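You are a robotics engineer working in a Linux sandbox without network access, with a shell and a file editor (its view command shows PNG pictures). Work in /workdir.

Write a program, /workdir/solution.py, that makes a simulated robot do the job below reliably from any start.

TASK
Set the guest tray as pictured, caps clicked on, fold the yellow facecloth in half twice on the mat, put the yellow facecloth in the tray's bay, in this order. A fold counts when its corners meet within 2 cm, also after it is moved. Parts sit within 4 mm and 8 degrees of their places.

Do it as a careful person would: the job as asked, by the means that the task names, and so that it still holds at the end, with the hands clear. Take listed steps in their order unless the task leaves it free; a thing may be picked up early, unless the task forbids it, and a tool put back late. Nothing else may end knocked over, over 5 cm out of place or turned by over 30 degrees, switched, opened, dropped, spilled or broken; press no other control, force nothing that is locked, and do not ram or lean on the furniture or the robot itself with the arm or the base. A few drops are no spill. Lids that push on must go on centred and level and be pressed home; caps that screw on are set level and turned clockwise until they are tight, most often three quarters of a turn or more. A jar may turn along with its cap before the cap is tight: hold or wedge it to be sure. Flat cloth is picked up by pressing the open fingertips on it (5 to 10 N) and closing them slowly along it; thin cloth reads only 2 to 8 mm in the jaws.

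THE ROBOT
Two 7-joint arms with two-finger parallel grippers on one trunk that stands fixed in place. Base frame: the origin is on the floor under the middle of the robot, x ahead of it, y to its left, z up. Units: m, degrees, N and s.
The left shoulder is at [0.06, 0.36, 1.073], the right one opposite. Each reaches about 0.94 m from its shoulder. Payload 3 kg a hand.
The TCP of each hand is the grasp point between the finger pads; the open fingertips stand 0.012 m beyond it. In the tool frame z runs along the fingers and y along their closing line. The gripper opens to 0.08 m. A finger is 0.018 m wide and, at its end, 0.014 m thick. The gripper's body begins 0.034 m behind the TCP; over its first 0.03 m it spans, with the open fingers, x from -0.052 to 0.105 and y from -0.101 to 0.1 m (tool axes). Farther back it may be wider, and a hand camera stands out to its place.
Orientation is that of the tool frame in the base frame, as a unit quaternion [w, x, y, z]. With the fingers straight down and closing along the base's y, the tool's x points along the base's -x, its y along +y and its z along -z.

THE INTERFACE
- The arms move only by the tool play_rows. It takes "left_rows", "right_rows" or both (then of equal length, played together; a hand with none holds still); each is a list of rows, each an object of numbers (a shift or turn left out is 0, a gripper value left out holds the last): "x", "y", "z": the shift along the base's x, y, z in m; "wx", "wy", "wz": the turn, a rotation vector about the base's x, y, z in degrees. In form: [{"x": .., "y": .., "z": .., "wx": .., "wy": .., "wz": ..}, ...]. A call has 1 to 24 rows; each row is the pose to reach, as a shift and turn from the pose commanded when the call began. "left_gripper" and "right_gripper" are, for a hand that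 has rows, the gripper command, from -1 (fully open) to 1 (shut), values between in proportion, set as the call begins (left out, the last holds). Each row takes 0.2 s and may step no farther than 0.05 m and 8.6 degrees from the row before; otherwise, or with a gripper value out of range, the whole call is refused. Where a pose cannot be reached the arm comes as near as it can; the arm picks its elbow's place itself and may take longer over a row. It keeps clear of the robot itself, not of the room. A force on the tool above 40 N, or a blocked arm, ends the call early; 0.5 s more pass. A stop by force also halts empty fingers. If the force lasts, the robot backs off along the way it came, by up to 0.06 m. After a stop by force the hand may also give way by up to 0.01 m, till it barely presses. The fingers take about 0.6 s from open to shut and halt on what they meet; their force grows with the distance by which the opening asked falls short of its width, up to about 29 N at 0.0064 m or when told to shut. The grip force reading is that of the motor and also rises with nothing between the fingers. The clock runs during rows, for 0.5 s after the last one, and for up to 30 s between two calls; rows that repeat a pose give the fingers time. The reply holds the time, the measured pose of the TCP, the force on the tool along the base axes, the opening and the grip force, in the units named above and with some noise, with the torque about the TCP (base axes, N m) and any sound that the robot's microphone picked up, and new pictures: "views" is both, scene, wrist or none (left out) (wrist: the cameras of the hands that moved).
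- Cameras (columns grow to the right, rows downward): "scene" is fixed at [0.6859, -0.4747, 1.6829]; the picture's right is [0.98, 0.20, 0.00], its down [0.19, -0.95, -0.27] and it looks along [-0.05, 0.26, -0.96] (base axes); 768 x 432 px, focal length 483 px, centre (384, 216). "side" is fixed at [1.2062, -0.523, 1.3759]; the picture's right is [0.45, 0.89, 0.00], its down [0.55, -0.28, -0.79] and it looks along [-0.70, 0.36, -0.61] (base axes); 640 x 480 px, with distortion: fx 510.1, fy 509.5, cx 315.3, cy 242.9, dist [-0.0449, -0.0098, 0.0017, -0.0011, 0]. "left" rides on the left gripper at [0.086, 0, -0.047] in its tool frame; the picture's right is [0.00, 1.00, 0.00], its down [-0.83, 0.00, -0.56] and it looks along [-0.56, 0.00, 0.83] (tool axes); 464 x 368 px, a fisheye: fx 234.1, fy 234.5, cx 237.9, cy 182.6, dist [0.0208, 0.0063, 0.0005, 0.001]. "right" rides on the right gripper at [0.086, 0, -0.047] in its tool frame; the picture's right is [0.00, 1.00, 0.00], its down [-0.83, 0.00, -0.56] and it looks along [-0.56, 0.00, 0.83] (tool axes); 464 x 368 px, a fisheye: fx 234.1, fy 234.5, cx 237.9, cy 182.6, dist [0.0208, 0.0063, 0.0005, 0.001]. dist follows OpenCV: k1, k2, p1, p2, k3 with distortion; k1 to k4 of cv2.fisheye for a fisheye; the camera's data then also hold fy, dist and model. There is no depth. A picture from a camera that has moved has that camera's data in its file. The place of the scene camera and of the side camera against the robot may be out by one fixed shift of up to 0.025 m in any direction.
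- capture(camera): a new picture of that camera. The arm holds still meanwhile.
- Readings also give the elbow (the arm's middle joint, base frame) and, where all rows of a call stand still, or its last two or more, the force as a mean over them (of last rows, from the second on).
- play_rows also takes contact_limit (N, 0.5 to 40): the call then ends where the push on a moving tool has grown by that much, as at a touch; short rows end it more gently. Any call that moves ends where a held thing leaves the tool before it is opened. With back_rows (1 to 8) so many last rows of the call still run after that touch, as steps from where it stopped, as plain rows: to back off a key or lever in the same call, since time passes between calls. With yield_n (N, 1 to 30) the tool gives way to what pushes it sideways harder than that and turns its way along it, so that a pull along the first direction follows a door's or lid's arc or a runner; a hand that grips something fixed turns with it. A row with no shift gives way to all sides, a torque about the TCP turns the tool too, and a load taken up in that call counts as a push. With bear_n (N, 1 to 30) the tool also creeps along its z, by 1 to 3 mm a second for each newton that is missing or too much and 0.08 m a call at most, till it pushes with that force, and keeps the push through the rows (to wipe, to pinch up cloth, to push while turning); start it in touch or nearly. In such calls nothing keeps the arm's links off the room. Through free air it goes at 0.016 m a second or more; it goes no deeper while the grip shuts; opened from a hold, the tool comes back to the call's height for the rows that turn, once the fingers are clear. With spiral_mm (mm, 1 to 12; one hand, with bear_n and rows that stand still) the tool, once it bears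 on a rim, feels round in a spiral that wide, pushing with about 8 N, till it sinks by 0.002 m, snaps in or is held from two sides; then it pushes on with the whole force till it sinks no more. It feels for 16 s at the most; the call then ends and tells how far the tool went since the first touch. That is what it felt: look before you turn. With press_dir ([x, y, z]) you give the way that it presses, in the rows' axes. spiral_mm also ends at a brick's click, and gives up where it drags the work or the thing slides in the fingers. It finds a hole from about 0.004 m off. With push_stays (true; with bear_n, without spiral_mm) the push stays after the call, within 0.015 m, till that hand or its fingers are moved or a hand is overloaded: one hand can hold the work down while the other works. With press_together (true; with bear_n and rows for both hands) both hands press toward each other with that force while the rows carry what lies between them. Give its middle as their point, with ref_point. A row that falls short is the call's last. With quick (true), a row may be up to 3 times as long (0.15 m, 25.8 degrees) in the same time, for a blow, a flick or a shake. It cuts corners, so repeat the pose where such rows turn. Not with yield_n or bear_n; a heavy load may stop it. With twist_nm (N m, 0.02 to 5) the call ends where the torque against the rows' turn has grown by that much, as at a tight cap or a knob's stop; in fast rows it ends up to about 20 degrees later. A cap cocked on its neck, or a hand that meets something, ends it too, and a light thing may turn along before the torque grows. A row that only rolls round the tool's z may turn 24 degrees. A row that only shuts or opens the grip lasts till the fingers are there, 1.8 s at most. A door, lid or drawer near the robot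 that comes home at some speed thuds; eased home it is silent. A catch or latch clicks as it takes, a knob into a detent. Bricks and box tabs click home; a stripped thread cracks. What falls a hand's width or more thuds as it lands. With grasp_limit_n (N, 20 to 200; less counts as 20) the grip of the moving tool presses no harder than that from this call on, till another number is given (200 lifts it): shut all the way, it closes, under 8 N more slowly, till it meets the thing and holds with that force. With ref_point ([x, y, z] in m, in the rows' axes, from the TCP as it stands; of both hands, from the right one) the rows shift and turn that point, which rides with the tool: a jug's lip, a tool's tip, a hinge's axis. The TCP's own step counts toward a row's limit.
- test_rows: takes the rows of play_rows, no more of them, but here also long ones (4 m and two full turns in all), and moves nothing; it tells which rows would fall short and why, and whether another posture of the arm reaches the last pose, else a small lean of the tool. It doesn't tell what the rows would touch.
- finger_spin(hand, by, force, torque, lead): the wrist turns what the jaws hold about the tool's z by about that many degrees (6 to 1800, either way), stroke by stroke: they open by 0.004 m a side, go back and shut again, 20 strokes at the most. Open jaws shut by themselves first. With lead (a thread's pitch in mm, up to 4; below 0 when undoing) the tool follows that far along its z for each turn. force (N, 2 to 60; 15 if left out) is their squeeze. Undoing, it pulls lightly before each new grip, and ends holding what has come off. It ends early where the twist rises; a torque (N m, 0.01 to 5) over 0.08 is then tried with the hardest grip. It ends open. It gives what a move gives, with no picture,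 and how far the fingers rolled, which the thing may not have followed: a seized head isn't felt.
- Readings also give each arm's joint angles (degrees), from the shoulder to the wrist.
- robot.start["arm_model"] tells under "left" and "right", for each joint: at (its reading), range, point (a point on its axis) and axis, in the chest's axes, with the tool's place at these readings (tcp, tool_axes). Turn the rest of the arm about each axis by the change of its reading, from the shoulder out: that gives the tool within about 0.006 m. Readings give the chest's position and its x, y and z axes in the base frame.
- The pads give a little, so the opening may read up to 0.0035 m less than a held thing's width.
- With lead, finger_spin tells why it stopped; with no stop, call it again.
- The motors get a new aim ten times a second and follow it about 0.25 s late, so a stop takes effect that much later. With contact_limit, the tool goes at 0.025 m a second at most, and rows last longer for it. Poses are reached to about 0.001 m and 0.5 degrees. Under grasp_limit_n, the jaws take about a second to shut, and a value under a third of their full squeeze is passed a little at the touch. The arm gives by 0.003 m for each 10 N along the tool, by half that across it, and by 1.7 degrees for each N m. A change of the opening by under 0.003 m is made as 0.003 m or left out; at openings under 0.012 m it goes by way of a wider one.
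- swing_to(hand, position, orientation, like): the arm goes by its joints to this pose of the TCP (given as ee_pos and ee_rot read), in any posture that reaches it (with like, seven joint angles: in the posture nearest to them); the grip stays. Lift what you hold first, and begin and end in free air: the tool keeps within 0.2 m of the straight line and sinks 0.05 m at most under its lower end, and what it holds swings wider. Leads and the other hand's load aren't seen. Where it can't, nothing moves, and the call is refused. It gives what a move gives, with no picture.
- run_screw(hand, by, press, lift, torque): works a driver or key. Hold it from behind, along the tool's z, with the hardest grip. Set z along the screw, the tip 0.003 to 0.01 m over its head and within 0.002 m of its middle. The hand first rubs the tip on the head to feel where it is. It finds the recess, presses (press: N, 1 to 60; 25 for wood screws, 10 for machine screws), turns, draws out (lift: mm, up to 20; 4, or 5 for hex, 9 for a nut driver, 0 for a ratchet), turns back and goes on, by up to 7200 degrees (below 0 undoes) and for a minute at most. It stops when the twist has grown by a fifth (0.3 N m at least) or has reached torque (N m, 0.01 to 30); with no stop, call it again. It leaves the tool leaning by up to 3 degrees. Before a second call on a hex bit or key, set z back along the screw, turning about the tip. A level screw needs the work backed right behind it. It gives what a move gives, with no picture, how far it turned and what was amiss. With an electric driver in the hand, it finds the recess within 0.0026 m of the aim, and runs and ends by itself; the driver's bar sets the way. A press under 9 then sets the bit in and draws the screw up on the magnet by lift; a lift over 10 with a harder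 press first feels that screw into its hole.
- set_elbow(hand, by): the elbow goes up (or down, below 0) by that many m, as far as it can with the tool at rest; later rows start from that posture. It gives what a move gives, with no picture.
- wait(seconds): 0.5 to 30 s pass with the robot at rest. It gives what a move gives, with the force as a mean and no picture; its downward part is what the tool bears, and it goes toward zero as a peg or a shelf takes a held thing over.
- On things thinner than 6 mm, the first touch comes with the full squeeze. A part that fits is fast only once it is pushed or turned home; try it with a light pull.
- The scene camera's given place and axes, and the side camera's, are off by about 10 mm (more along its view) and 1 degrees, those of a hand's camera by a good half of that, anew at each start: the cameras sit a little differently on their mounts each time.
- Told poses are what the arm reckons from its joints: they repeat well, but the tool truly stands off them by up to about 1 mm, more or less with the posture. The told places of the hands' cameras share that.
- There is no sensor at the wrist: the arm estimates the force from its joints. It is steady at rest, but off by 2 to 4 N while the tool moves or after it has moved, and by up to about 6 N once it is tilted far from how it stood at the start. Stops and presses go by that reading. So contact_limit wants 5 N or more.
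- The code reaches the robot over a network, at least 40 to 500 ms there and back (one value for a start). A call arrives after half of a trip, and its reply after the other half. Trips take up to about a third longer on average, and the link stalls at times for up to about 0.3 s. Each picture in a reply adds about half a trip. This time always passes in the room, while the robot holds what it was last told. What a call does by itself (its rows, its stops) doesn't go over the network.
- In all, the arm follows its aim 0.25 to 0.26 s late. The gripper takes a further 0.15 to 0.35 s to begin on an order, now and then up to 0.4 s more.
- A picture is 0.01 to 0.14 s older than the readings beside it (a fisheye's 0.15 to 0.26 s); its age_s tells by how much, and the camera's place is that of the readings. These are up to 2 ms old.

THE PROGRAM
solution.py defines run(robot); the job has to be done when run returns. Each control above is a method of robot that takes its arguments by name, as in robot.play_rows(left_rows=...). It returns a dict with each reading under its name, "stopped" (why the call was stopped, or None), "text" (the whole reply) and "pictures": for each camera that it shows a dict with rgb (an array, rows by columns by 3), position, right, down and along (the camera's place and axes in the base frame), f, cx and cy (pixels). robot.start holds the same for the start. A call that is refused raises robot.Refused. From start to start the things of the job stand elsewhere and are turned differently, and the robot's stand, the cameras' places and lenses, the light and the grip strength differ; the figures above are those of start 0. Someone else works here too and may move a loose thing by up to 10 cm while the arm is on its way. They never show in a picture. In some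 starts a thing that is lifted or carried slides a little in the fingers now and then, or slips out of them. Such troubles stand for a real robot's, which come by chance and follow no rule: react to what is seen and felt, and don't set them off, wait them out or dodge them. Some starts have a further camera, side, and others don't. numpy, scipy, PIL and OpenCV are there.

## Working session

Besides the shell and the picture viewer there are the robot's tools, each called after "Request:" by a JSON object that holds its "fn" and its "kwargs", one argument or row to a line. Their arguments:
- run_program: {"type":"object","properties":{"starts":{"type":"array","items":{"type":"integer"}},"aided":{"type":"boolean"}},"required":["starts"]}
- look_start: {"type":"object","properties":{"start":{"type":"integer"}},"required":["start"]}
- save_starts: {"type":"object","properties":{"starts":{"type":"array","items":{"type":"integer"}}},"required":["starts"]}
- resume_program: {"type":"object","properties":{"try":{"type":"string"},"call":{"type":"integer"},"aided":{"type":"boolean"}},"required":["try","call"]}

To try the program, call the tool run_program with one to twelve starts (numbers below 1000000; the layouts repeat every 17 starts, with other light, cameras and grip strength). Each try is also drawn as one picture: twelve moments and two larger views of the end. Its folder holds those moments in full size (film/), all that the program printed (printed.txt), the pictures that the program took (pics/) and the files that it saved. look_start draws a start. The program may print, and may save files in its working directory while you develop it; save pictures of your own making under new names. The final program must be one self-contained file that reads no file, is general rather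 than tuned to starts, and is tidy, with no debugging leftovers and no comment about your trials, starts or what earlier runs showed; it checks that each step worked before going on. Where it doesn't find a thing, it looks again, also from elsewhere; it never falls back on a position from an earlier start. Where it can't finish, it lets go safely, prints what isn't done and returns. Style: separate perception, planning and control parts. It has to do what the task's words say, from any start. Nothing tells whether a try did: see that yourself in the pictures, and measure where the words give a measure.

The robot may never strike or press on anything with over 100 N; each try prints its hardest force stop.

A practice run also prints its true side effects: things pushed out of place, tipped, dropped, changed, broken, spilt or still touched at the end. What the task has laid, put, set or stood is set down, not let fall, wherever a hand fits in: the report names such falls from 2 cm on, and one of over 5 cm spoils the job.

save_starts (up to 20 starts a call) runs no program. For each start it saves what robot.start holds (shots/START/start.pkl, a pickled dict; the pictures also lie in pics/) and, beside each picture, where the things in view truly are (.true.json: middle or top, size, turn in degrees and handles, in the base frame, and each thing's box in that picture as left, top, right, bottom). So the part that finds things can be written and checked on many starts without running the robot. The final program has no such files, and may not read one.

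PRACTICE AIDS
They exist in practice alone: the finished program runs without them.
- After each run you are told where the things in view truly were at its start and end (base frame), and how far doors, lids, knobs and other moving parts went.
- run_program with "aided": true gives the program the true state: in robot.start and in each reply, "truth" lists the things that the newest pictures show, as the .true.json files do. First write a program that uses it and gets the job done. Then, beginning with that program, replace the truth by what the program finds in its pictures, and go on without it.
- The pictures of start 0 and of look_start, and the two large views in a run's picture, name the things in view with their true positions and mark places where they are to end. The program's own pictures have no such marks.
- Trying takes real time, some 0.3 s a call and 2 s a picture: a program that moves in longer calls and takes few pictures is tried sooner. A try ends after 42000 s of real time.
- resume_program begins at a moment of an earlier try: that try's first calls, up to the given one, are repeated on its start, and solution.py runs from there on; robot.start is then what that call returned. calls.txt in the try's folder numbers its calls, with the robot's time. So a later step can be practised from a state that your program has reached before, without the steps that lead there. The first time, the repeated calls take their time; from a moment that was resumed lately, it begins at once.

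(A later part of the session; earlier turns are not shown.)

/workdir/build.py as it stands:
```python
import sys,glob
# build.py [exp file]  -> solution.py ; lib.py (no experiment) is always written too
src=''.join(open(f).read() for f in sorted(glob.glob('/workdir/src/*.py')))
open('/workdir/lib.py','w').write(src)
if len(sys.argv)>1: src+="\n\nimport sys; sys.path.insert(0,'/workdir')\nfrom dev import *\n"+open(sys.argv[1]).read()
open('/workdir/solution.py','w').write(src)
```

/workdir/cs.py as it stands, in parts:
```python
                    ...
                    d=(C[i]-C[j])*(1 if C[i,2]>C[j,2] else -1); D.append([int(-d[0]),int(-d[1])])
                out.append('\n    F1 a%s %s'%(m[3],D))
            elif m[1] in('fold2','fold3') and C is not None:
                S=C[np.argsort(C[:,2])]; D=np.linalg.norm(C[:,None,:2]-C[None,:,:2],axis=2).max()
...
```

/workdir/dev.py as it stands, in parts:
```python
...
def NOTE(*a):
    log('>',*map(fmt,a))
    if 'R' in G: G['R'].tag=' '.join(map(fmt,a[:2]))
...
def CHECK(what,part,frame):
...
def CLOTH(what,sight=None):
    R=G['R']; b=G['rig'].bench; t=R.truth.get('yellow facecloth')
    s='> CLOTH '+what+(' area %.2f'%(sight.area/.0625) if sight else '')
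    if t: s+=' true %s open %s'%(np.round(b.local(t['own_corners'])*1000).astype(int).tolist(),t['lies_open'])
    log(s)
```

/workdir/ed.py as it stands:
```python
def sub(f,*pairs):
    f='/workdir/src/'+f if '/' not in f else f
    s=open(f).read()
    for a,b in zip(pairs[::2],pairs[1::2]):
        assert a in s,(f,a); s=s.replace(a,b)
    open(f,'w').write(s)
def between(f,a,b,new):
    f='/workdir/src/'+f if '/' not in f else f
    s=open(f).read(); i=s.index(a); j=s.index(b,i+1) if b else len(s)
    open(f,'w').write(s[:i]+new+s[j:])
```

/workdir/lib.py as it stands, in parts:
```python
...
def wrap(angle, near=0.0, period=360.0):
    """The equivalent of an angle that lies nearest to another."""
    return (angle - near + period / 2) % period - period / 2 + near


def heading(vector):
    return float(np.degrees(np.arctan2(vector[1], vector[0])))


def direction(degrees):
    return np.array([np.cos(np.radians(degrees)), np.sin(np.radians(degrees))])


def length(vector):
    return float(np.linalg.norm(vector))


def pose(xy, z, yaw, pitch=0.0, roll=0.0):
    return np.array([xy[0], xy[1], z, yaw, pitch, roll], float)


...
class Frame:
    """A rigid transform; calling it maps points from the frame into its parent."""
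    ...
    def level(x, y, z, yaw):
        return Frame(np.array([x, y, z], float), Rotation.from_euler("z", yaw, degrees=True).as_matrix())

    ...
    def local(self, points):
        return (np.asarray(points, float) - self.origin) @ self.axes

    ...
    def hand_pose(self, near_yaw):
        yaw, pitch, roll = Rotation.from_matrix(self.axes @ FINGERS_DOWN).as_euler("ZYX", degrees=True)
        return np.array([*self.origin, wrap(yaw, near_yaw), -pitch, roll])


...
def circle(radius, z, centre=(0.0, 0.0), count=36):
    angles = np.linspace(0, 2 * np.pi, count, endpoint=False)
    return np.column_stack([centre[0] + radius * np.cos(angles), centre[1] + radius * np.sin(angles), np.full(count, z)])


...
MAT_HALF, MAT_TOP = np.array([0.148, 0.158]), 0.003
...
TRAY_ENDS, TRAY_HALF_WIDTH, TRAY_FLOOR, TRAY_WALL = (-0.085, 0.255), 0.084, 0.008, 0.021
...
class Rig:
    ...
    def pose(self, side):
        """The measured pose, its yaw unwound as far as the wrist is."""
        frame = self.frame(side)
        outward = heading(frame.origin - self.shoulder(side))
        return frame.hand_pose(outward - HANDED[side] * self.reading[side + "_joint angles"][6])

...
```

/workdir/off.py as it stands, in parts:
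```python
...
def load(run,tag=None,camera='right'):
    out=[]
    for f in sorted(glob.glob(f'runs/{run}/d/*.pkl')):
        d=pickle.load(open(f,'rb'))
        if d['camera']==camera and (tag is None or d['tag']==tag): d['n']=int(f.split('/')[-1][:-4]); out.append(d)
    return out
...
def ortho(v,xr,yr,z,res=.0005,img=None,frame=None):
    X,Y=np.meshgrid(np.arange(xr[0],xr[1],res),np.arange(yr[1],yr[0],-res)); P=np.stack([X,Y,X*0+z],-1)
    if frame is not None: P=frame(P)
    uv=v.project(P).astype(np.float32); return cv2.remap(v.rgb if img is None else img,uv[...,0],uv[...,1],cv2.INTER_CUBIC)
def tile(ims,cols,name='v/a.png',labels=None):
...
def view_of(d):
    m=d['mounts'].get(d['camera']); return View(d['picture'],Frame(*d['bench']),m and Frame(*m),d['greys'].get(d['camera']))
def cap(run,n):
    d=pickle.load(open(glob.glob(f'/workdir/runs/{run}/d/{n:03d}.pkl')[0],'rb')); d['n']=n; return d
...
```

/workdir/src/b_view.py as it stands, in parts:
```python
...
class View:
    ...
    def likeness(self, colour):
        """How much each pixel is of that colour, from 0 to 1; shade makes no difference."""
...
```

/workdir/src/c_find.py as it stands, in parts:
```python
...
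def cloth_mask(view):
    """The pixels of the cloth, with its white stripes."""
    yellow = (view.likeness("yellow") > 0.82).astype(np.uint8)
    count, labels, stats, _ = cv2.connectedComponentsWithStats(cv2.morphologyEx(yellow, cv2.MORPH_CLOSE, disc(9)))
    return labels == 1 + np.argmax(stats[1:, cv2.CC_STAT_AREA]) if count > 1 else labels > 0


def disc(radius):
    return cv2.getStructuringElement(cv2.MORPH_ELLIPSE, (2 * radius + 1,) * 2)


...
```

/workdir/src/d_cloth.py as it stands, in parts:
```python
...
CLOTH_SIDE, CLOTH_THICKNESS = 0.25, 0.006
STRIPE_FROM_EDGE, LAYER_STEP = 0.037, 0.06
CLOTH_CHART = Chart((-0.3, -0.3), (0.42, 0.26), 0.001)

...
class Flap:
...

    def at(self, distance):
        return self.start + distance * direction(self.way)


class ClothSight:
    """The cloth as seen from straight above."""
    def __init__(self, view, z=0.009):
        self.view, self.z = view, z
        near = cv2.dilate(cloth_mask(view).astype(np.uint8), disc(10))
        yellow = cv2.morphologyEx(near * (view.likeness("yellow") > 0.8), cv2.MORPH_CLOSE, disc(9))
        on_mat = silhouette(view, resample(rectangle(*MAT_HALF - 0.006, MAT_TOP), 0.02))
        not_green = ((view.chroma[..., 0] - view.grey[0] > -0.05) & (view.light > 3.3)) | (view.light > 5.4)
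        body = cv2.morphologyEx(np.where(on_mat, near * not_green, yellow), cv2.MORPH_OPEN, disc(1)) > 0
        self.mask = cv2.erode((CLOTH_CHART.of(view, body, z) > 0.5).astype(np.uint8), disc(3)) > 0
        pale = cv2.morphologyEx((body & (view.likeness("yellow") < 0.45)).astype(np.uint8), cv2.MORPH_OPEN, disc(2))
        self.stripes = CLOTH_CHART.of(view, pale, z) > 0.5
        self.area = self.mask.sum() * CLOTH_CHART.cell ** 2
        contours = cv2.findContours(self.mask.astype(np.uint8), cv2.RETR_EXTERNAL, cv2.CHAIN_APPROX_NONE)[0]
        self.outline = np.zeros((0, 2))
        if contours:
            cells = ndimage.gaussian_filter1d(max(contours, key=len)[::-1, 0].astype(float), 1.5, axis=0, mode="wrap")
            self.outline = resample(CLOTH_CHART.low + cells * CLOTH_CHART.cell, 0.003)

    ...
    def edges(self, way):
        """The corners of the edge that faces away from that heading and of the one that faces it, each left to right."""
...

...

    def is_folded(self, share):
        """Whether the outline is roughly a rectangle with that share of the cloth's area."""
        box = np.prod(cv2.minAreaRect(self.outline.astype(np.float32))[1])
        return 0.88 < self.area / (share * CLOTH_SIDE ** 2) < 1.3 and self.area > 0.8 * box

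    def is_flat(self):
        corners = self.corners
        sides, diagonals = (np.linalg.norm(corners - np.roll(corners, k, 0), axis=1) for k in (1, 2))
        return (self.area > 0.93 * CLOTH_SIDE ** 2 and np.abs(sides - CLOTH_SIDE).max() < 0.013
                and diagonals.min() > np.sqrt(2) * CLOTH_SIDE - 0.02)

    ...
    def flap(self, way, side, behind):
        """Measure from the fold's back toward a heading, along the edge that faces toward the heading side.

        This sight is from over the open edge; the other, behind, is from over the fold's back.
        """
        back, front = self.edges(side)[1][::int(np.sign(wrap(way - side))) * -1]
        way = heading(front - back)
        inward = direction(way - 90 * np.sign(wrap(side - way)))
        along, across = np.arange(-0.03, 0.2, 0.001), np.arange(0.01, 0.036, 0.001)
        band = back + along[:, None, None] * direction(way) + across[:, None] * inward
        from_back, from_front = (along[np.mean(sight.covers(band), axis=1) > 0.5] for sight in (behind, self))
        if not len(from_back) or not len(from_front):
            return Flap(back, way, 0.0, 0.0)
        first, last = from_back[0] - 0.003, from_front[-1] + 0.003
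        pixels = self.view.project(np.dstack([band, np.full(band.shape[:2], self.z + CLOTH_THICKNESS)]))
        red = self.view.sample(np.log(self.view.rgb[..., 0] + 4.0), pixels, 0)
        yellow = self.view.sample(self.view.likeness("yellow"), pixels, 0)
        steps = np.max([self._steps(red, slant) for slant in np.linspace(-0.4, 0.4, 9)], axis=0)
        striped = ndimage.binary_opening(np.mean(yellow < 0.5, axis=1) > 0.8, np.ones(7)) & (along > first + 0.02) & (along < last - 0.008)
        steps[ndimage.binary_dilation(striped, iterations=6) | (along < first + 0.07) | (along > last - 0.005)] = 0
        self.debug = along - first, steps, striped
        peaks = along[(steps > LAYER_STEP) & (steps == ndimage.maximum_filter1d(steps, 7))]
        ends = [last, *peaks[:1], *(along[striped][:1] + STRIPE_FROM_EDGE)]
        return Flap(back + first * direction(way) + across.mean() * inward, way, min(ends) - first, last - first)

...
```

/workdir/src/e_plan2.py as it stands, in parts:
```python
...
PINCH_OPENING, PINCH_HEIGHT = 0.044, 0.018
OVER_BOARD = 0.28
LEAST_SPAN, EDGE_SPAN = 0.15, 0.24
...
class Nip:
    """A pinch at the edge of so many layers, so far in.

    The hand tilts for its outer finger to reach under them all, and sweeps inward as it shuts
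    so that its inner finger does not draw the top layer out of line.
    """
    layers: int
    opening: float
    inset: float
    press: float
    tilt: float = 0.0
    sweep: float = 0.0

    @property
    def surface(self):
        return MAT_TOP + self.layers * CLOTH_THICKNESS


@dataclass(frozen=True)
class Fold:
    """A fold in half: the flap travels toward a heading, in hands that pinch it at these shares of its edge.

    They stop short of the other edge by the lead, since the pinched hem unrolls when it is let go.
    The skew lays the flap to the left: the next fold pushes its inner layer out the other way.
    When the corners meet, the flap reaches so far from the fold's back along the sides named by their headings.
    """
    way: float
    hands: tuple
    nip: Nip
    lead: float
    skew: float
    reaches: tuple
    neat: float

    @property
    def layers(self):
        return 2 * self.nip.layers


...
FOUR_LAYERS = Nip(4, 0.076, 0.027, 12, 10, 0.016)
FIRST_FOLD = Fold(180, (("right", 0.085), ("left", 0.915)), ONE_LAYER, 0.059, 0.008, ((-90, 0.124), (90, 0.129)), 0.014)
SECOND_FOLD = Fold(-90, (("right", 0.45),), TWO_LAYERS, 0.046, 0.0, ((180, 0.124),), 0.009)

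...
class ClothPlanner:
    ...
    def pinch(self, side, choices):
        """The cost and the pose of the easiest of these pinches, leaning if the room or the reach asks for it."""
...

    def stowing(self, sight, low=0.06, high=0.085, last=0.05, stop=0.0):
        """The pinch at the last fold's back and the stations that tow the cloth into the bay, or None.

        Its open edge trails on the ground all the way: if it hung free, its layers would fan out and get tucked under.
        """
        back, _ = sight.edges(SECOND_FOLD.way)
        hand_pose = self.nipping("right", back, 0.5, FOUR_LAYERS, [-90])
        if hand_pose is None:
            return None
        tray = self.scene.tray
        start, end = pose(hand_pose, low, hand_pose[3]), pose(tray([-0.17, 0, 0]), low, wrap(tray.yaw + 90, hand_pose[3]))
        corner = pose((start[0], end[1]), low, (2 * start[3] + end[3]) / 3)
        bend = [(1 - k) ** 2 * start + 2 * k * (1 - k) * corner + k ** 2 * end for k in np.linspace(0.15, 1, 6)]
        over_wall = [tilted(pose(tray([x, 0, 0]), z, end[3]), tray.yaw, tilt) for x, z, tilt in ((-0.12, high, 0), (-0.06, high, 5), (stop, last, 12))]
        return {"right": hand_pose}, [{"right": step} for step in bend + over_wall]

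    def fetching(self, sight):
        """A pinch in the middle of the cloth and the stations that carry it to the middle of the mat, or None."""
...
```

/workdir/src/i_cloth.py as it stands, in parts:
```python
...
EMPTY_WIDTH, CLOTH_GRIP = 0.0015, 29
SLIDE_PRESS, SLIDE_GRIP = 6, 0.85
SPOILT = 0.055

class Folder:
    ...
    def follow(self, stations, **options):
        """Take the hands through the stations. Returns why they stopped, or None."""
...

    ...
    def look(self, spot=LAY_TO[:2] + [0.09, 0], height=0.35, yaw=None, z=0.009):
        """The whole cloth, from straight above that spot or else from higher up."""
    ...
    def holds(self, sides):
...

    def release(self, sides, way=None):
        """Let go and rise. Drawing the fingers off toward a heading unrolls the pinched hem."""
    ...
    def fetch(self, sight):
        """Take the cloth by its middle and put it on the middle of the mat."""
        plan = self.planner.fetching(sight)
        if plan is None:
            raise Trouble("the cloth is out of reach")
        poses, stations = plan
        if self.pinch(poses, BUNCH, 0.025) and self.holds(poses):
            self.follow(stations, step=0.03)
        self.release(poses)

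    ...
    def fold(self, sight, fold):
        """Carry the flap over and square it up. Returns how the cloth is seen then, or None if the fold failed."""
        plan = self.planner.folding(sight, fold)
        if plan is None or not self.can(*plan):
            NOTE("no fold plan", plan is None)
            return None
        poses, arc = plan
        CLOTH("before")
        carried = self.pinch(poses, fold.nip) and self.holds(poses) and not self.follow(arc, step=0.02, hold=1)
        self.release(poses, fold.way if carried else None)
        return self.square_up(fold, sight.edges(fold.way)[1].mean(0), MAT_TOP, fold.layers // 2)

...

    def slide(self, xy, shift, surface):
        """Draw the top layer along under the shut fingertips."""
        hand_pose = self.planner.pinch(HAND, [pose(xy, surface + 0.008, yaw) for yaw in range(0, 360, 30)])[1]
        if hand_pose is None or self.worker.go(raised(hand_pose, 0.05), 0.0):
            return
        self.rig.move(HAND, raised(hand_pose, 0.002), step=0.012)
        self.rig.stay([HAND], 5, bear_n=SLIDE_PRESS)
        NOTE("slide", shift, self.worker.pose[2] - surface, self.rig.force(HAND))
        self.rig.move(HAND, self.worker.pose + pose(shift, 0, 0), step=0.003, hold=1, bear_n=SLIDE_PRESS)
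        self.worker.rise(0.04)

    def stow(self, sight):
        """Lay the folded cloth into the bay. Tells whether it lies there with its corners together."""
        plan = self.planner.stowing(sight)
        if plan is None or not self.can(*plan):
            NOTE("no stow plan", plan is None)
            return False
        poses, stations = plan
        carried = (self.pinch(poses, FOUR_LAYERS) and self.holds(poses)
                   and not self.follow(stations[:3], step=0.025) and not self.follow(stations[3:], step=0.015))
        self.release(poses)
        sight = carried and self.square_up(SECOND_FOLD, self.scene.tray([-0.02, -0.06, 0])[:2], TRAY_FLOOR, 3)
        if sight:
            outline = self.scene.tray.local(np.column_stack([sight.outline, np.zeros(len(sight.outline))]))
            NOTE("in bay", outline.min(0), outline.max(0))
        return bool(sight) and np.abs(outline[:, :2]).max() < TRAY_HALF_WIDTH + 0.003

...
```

```bash
cd /workdir && sed -i 's/np.arange(0.01, 0.036/np.arange(0.02, 0.046/' src/d_cloth.py && python build.py && cat > f2.py <<'EOF'
"f2.py globs: second-fold measures against truth"
from off import *
for r in [r for g in sys.argv[1:] for r in sorted(glob.glob('runs/'+g))]:
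    r=r[5:]; bk=None
    for d in load(r):
        if d['tag'][:4]=='back': bk=d
        if d['tag'] not in('folded 2','folded 3'): continue
        b=Frame(*d['bench']); T=[x for x in d['truth'] or [] if 'cloth' in x['name']]; C=b.local(T[0]['own_corners']) if T else np.zeros((4,3)); C=C[np.argsort(C[:,2])]
        k=int(d['tag'][7]); z=(0,0,.019,.024)[k]; way=-90 if k==2 or r<'035' else 180
        s=ClothSight(view_of(d),z); sb=ClothSight(view_of(bk or d),z); box=sorted(cv2.minAreaRect(s.outline.astype(np.float32))[1]); out=[]
        for w,side in((way,way-90),(way-90,way)):
            f=s.flap(w,side,sb if w==way else s); L=Frame.level(*f.start,0,f.way).local(C)*1000
            out.append('%s %.0f/%.0f'%(L[:,0].round(),f.top*1000,f.whole*1000))
        print(r[:4]+r[9:],d['n'],k,'a%.2f f%.2f'%(s.area/.0625,s.area/np.prod(box)),(np.array(box)*1000).round(),*out,'max %d'%(1000*np.linalg.norm(C[:,None,:2]-C[None,:,:2],axis=2).max()),sep='|')
EOF
./py f2.py '033*' '03[567]*' | tr -d '.'
```

```text
033_0|120|2|a025 f095|[128 130]|[131 134 131 120] 120/134|[126 123 128 126] 126/131|max 14
033_0|137|3|a025 f090|[129 131]|[112 134 121 118] 118/135|[118 124 120 132] 132/132|max 22
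033_0|148|3|a025 f087|[131 138]|[110 136 121 122] 126/139|[117 125 122 132] 130/130|max 26
033_1|155|2|a026 f092|[132 134]|[118 119 134 114] 121/134|[126  88 124 130] 130/135|max 42
033_1|173|3|a027 f085|[136 147]|[127 116 130 118] 115/125|[103 105 120 132] 135/138|max 30
033_1|184|3|a028 f083|[140 149]|[113 128 121 128] 126/126|[104 122 112 134] 135/137|max 32
033_14|159|2|a026 f093|[130 133]|[127 134 130 123] 121/135|[126 122 125 117] 124/129|max 12
033_14|179|3|a024 f086|[130 135]|[122 123 128 114] 111/124|[127 124 129 125] 130/130|max 14
033_14|190|3|a024 f087|[127 134]|[117 119 130 121] 121/128|[121 118 124 123] 122/122|max 13
033_4|340|2|a028 f092|[132 142]|[144 137 140 109] 108/146|[124 123 129 124] 127/132|max 34
033_4|351|2|a028 f090|[132 147]|[124 138 148 125] 125/147|[129 128 137 131] 130/135|max 24
033_4|371|3|a027 f087|[129 151]|[117 129 150 116] 117/147|[114 116 120 123] 118/123|max 34
033_4|382|3|a027 f084|[131 154]|[115 128 150 122] 126/144|[123 126 130 135] 134/134|max 35
033_6|241|2|a029 f089|[138 146]|[123 134 141 120] 120/137|[137 151 145 107] 99/147|max 45
033_6|250|2|a029 f090|[135 146]|[127 135 141 119] 118/139|[136 148 142 106] 97/146|max 44
033_6|259|2|a028 f090|[134 145]|[129 129 135 114] 114/136|[129 143 136 104] 103/144|max 43
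033_6|276|3|a027 f084|[131 154]|[124 121 124 110] 110/119|[129 144 143 109] 108/144|max 37
033_6|285|3|a027 f088|[134 145]|[122 119 128 121] 123/123|[130 145 144 109] 107/143|max 35
035_0|27|3|a025 f087|[128 138]|[122 129 132 117] 117/130|[123 118 124 125] 119/124|max 14
036_14|26|3|a025 f078|[137 144]|[129 132 124 123] 121/130|[113 109 116 111] 114/114|max 10
037_9|29|3|a026 f070|[148 156]|[129 128 131 115] 119/127|[129 130 127 133] 135/140|max 16
```

```bash
cd /workdir && cat > /tmp/t.py <<'EOF'
from off import *
ims=[];lab=[];L=[]
for r,n in(('035_start0',27),('036_start14',26),('037_start9',29),('033_start6',276),('033_start1',184),('033_start4',382)):
    d=cap(r,n); v=view_of(d); S=ClothSight(v,.024); a=((.17,.37),(-.02,.18),.024,.00075)
    im=ortho(v,*a).copy()
    for p in S.outline: cv2.circle(im,(int((p[0]-.17)/.00075),int((.18-p[1])/.00075)),1,(255,0,0),-1)
    ims.append(im); t=v.chroma-v.grey; L.append((ortho(v,*a,img=t[...,1].copy())-.3)/1.1)
tile(ims+L,6)
EOF
./py /tmp/t.py
```

```text
(no output)
```

View /workdir/v/a.png

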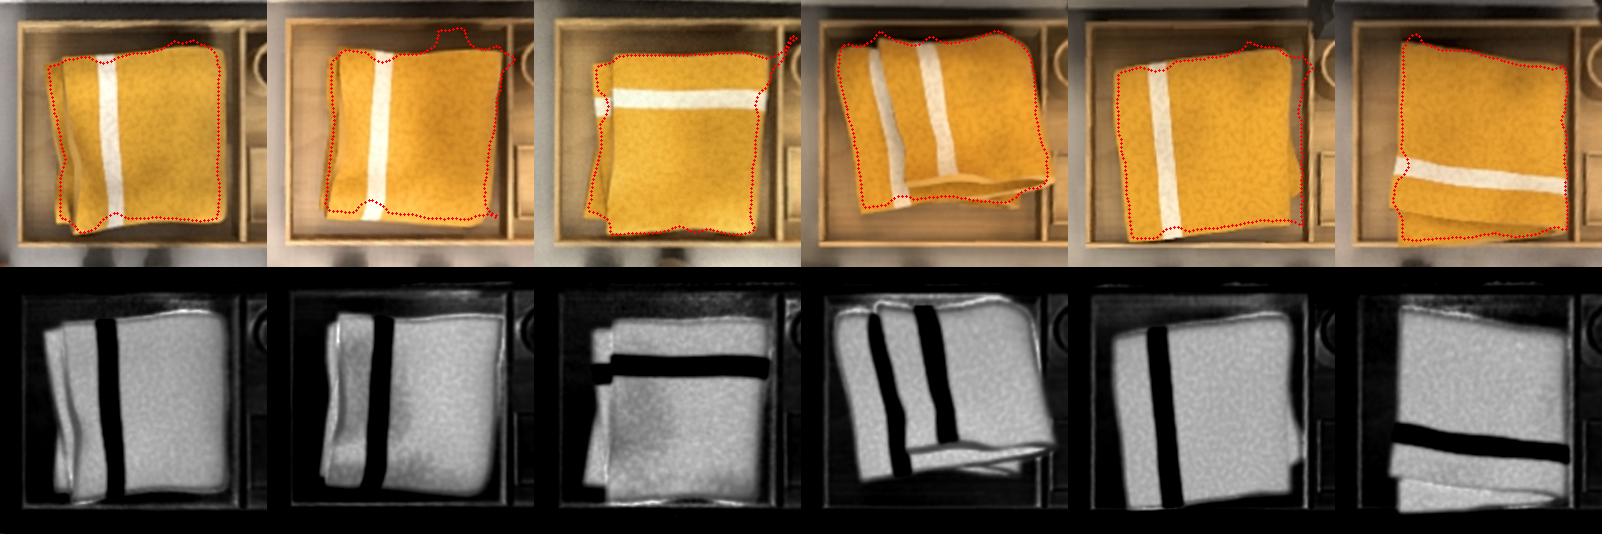

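```bash
cd /workdir && cat > /tmp/e.py <<'EOF'
from ed import *
sub('d_cloth.py','''        near = cv2.dilate(cloth_mask(view).astype(np.uint8), disc(10))
        yellow = cv2.morphologyEx(near * (view.likeness("yellow") > 0.8), cv2.MORPH_CLOSE, disc(9))
''','''        yellow = cv2.dilate(cloth_mask(view).astype(np.uint8), disc(2))
        near = cv2.dilate(yellow, disc(8))
''')
sub('c_find.py','''    yellow = (view.likeness("yellow") > 0.82).astype(np.uint8)
''','''    yellow = view.likeness("yellow") > 0.78
    if yellow.any():
        yellow &= view.light > np.percentile(view.light[yellow], 70) - 0.8
    yellow = cv2.morphologyEx(yellow.astype(np.uint8), cv2.MORPH_OPEN, disc(2))
''')
EOF
./py /tmp/e.py; python build.py; ./py /tmp/t.py; ./py f2.py '033*' '03[567]*' | tr -d '.' | grep '|3|'
```

```text
033_0|137|3|a026 f089|[135 137]|[113 135 122 119] 120/139|[121 127 123 135] 133/138|max 22
033_0|148|3|a027 f088|[135 141]|[114 140 125 125] 129/145|[122 127 125 135] 133/138|max 26
033_1|173|3|a026 f092|[132 136]|[125 114 128 114] 114/127|[101 102 118 129] 129/135|max 30
033_1|184|3|a027 f094|[134 136]|[116 130 123 130] 129/129|[105 123 113 135] 134/139|max 32
033_14|179|3|a025 f088|[130 139]|[124 125 130 116] 114/129|[127 124 130 125] 130/130|max 14
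033_14|190|3|a026 f089|[131 137]|[120 122 132 124] 123/132|[123 120 127 125] 124/124|max 13
033_4|371|3|a028 f089|[128 155]|[121 133 154 120] 120/152|[116 118 121 126] 119/127|max 34
033_4|382|3|a028 f088|[133 150]|[118 131 153 125] 130/150|[119 122 127 132] 132/132|max 35
033_6|276|3|a028 f086|[128 158]|[126 123 126 112] 112/123|[134 148 148 113] 111/149|max 37
033_6|285|3|a028 f088|[130 154]|[125 121 130 123] 122/127|[133 148 147 112] 110/148|max 35
035_0|27|3|a026 f092|[133 134]|[125 132 135 121] 120/135|[124 118 125 127] 129/129|max 14
036_14|26|3|a025 f091|[129 132]|[127 130 122 121] 119/131|[116 112 120 115] 118/118|max 10
037_9|29|3|a026 f087|[132 142]|[124 123 126 110] 111/121|[129 130 127 133] 134/141|max 16
```

View /workdir/v/a.png

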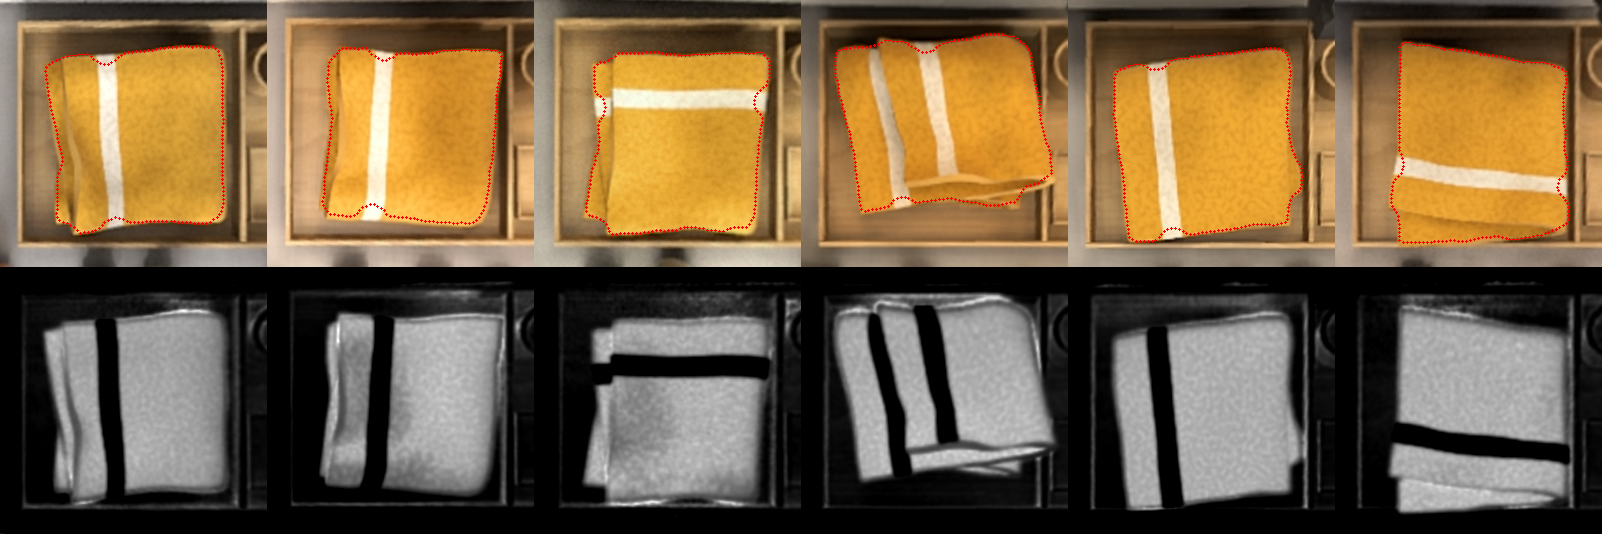

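```bash
cd /workdir && cat > /tmp/e.py <<'EOF'
from ed import *
sub('d_cloth.py','axis=1) > 0.5] for sight in (behind, self))','axis=1) > 0.2] for sight in (behind, self))',
'from_back[0] - 0.003, from_front[-1] + 0.003','from_back[0] - 0.002, from_front[-1] + 0.002',
'STRIPE_FROM_EDGE, LAYER_STEP = 0.037, 0.06','STRIPE_FROM_EDGE, LAYER_STEP = 0.037, 0.06\nFOLDED_GIRTH = 0.248',
'''    def at(self, distance):''','''    @property
    def short(self):
        """How far the top layer falls short of the bottom one, which has the rest of their common length."""
        return FOLDED_GIRTH - 2 * self.top

    @property
    def gap(self):
        """How far the ends of all the layers lie apart."""
        return self.whole - min(self.top, self.top + self.short)

    def at(self, distance):''')
between('d_cloth.py','    def is_folded(self, share):','    def is_flat(self):','''    def is_folded(self, fold, way):
        """Whether the outline is a rectangle as wide as that fold toward a heading leaves it."""
        box = np.prod(cv2.minAreaRect(self.outline.astype(np.float32))[1])
        width = np.ptp(self.outline @ direction(heading(np.diff(self.edges(way), axis=0).sum((0, 1))) + 90))
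        return (0.93 < fold.layers * self.area / CLOTH_SIDE ** 2 < 1.3 and self.area > 0.83 * box
                and fold.widths[0] < width < fold.widths[1])

''')
sub('e_plan2.py','''    When the corners meet, the flap reaches so far from the fold's back along the sides named by their headings.
''','''    Corners meet on the sides at these turns from the heading, and the folded cloth is between so wide and so wide.
''','''    reaches: tuple
    neat: float
''','''    sides: tuple
    widths: tuple
''','0.059, 0.008, ((-90, 0.124), (90, 0.129)), 0.014)','0.059, 0.007, (90, -90), (0.245, 0.272))','((180, 0.124),), 0.009)','(-90,), (0.118, 0.148))',
'def stowing(self, sight, low=0.06, high=0.085, last=0.05, stop=0.0):','def stowing(self, sight):',
'''        start, end = pose(hand_pose, low, hand_pose[3]), pose(tray([-0.17, 0, 0]), low, wrap(tray.yaw + 90, hand_pose[3]))
        corner = pose((start[0], end[1]), low,''','''        start, end = pose(hand_pose, TOW_HEIGHT, hand_pose[3]), pose(tray([-0.17, 0.003, 0]), TOW_HEIGHT, wrap(tray.yaw + 90, hand_pose[3]))
        corner = pose((start[0], end[1]), TOW_HEIGHT,''',
'''tray([x, 0, 0]), z, end[3]), tray.yaw, tilt) for x, z, tilt in ((-0.12, high, 0), (-0.06, high, 5), (stop, last, 12))]''',
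'''tray([x, 0.003, 0]), z, end[3]), tray.yaw, tilt)
                     for x, z, tilt in ((-0.12, 0.085, 0), (-0.06, 0.085, 5), (-0.003, 0.05, 12))]''',
'OVER_BOARD = 0.28','OVER_BOARD, TOW_HEIGHT = 0.28, 0.06')
between('i_cloth.py','        return self.square_up(fold, sight.edges','    def slide(self','''        return self.square_up(fold, fold.way, sight.edges(fold.way)[1].mean(0), MAT_TOP)

    def square_up(self, fold, way, edge, ground):
        """Slide the top of a fold until its corners meet. Its open edge lies about there, facing toward a heading.

        Returns how the cloth is seen then, or None if sliding does not help.
        """
        surface = ground + fold.layers * CLOTH_THICKNESS
        for slides_left in (2, 1, 0):
            NOTE("back", fold.layers // 2 + (ground > MAT_TOP))
            behind = self.look(edge - 0.12 * direction(way), 0.27, way + 180, (ground + 2 * surface) / 3)
            NOTE("folded", fold.layers // 2 + (ground > MAT_TOP))
            sight = self.look(edge + 0.02 * direction(way), 0.27, way + 180, (ground + 2 * surface) / 3)
            CLOTH("fold%d" % (fold.layers // 2 + (ground > MAT_TOP)), sight)
            if not sight.is_folded(fold, way):
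                return None
            flaps = {way + turn: sight.flap(way, way + turn, behind) for turn in fold.sides}
            NOTE("flaps", *[np.round([flap.top, flap.whole, flap.gap], 3) * 1000 for flap in flaps.values()])
            if any(flap.whole < TUCKED or abs(flap.short) > SPOILT for flap in flaps.values()):
                return None
            uneven = {side: flap for side, flap in flaps.items() if flap.gap > NEAT and abs(flap.short) > 0.006}
            if not uneven or not slides_left:
                return sight if all(flap.gap < MEETING for flap in flaps.values()) else None
            for side, flap in uneven.items():
                spot = flap.at(flap.top - (0.028 if flap.short > 0 else 0.06)) - 0.008 * direction(side)
                self.slide(spot, flap.short * direction(flap.way), surface)

''')
between('i_cloth.py','        carried = (self.pinch(poses, FOUR_LAYERS)','        if sight:','''        carried = self.pinch(poses, FOUR_LAYERS) and self.holds(poses) and not self.follow(stations, step=0.015)
        self.release(poses)
        sight = carried and self.square_up(SECOND_FOLD, self.scene.tray.yaw + 180, self.scene.tray([-0.06, 0.01, 0])[:2], TRAY_FLOOR)
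''')
sub('i_cloth.py','''SLIDE_PRESS, SLIDE_GRIP = 6, 0.85
SPOILT = 0.055''','''SLIDE_PRESS = 6
NEAT, MEETING, SPOILT, TUCKED = 0.0155, 0.0195, 0.045, 0.121''',
'''        plan = self.planner.fetching(sight)
''','''        plan = self.planner.fetching(self.look(sight.middle, 0.3))
''')
sub('./cs.py',"""out.append('\\n    F%s a%s u%s v%s max %d'%(m[1][4],m[3],(S[0,1]-S[1:,1]).astype(int).tolist(),(S[1:,0]-S[0,0]).astype(int).tolist(),D))""",
"""S=S[:,[1,0]]*[-1,1] if m[1]=='fold3' else S
                out.append('\\n    F%s a%s u%s v%s max %d'%(m[1][4],m[3],(S[0,1]-S[1:,1]).astype(int).tolist(),(S[1:,0]-S[0,0]).astype(int).tolist(),D))""")
EOF
./py /tmp/e.py; python build.py; cat > ts.py <<'EOF'
"ts.py RUN[_starts]: tray story per start"
import sys,glob,re,numpy as np
a=sys.argv[1].split('_'); runs=sorted(glob.glob(f'runs/{int(a[0]):03d}_start*'),key=lambda r:int(r.split('start')[1]))
if len(a)>1: runs=[r for r in runs if r.split('start')[1] in a[1].split(',')]
for r in runs:
    E={}
    for l in open(r+'/log.txt'):
        if m:=re.match(r'> CHECK (\w+) (.*)err mm \[(.*?)\]',l): E.setdefault(m[1],[]).append(list(map(float,m[3].split())))
    print(r[5:],'spirals',open(r+'/log.txt').read().count('gap after spiral'))
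    for k in ('seen','held','refit','tray','base'):
        if k in E: e=np.array(E[k]); print('   %-6s'%k,'median',np.median(e,0).round(1),' '.join('%.1f'%x for x in np.hypot(*e[:,:2].T))[:120])
EOF
./py ts.py 13_0,1,2,3,4,5,7,10
```

```text
013_start0 spirals 8
   seen   median [-0.2  0.5  0. ] 0.4 0.4 0.8 0.5 0.1 0.7 0.6 0.5 1.6 0.9 0.4 0.6 1.7 1.4 0.7 1.4 0.5
   held   median [-0.4  0.6  0. ] 0.8 0.6 1.5 0.8 1.0 0.4 0.5 0.9 0.4 0.4 1.0 1.2 0.8
   refit  median [ 0.1  1.3 -1.3] 2.3 1.8 1.2 2.0 1.3 1.1 1.4 1.3 0.8 1.0 2.5 2.3 0.4
   tray   median [ 0.4 -0.6 -0.6] 1.1 2.2 1.8 2.0 1.5 0.1 2.1 1.5 0.6 0.6 0.9 0.9 1.6
   base   median [-0.3  0.4 -0.7] 1.1 0.7 0.5 0.3 1.4
013_start1 spirals 12
   seen   median [-0.5  0.9  0. ] 1.7 0.9 1.5 1.2 1.1 0.5 1.9 1.8 1.9 0.9 0.8 1.6 1.3 1.3 1.6 1.2 2.0 0.7
   held   median [-0.4  0.4  0. ] 0.6 0.6 0.9 1.3 0.7 0.3 1.2 0.2 0.6 0.8 0.8 2.1 1.2
   refit  median [-1.5  1.3 -1.6] 2.1 1.7 1.6 2.1 3.2 2.4 2.4 2.1 2.2 1.4 2.9 3.0 2.1
   tray   median [-0.3  0.  -0.6] 0.6 0.7 1.0 2.9 0.5 1.0 0.7 1.0 0.7 0.7 1.3 0.8 1.4
   base   median [-1.2  1.2 -0.8] 1.7 1.1 1.6 1.9 2.1
013_start2 spirals 12
   seen   median [-1.4  1.3  0. ] 2.2 2.3 1.7 2.4 1.6 2.2 2.0 2.3 2.0 1.5 1.3 0.8 2.2 2.3 2.3 2.5 2.0
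   held   median [-0.9  0.1 -0.1] 0.4 1.4 0.9 1.0 0.7 0.1 0.6 0.7 1.3 0.5 2.1 1.5 1.0
   refit  median [-1.4  1.9 -1.9] 3.5 1.7 1.7 2.2 2.7 2.4 1.6 2.5 2.0 2.1 4.2 3.3 1.7
   tray   median [-0.3  0.4 -0.6] 1.4 0.9 1.1 0.6 0.7 0.4 0.9 2.8 1.0 1.6 1.2 1.4 1.0
   base   median [-1.6  0.8 -0.8] 2.1 1.2 1.8 1.6 2.4
013_start3 spirals 8
   seen   median [ 0.3 -0.2  0. ] 1.8 1.1 0.9 0.4 0.3 1.1 0.3 0.6 1.6 1.5 1.3 1.8 1.0 0.4
   held   median [ 1.  -0.2 -0.2] 1.2 1.4 1.0 1.1 0.4 0.8 0.7 0.4 1.1 1.4 1.5 1.6 1.3 1.1 1.2
   refit  median [ 0.9  0.2 -0.5] 0.7 2.3 1.7 1.6 0.9 0.5 1.1 0.9 1.2 0.9 1.5 1.3 2.6 1.6 1.6
   tray   median [ 0.   0.2 -0.6] 0.1 1.9 1.0 0.8 0.7 0.3 0.2 0.1 2.4 2.4 2.4 2.2 2.5 1.7 1.2
   base   median [ 0.5 -0.1 -0.8] 1.9 0.1 0.4 0.6 1.3
013_start4 spirals 8
   seen   median [-0.9  0.9  0. ] 1.6 1.7 1.3 1.2 1.9 1.9 1.4 1.4 1.6 0.9 0.7 2.2 1.0 1.0 0.9
   held   median [0.1 0.6 0.1] 0.5 0.9 0.4 0.9 0.7 0.4 1.4 2.1 0.6 0.8 0.5 0.9 0.8
   refit  median [-0.2  2.1 -1.3] 1.1 2.0 1.4 2.5 2.5 2.3 2.6 3.3 1.2 1.4 2.5 3.0 1.6
   tray   median [-0.1  2.  -0.6] 1.8 1.2 2.3 1.8 2.0 2.3 1.6 2.9 2.6 2.4 1.7 2.9 1.8
   base   median [-1.   1.4 -0.7] 1.0 1.5 1.7 1.8 2.1
013_start5 spirals 18
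   seen   median [-0.9 -1.3  0.5] 2.1 2.4 2.7 2.5 1.0 1.5 1.6 1.4 1.7 1.6 0.9 3.0 1.0
   held   median [-0.8 -0.7  0. ] 1.6 1.0 1.4 1.3 1.9 2.3 1.3 1.2 0.7 0.9 1.3 1.0 0.4
   refit  median [ 0.6  0.5 -2.2] 0.6 1.1 1.1 0.9 2.7 1.4 3.4 0.9 1.4 1.1 0.3 0.2 1.1
   tray   median [ 4.7  4.1 -0.6] 0.4 1.1 6.9 6.9 6.9 6.9 6.2 6.2 6.2 6.2 0.8 1.4 0.8
   base   median [ 3.8  5.1 -0.7] 6.7 6.7 6.1 1.4 1.0 39.0
013_start7 spirals 13
   seen   median [-1.8 -0.2  0. ] 2.8 2.4 2.1 2.2 2.0 1.9 1.8 2.1 2.0 1.4 1.4 2.1 0.9 1.7 2.5 2.1 2.2
   held   median [-0.6 -0.4  0.2] 1.9 3.2 1.8 2.5 1.3 1.6 1.8 2.5 1.4 0.4 0.8 1.5 1.6
   refit  median [-1.1  1.1 -2.4] 1.2 3.3 4.7 1.3 2.4 1.6 1.9 2.1 2.0 0.9 2.1 1.1 1.1
   tray   median [-0.7 -0.3 -0.6] 1.1 2.2 0.3 2.5 2.3 1.6 2.9 1.6 2.1 1.6 0.8 1.2 0.9
   base   median [-2.8  0.2 -0.7] 3.2 2.8 3.7 2.9 1.6
013_start10 spirals 15
   seen   median [0.  1.4 0. ] 0.6 0.7 0.7 0.7 1.9 1.3 1.7 1.5 0.6 1.6 1.9 1.7 1.5
   held   median [-0.5  1.2  0.1] 1.7 0.8 1.0 0.7 0.9 1.3 2.1 1.6 1.9 1.4 1.4 0.6 1.9 1.8 2.3 0.8
   refit  median [-1.2  1.  -0.6] 2.2 1.1 3.2 0.8 0.9 2.4 3.5 3.0 2.7 1.6 2.3 1.3 2.2 3.6 3.0 0.0
   tray   median [-1.4  0.3 -0.6] 1.4 2.4 0.8 1.3 1.3 1.3 2.1 2.6 1.8 1.4 1.5 1.5 2.7 2.8 2.2 1.5
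   base   median [-1.   1.6 -0.6] 5.7 0.8 2.2 1.1 42.7 2.7
```

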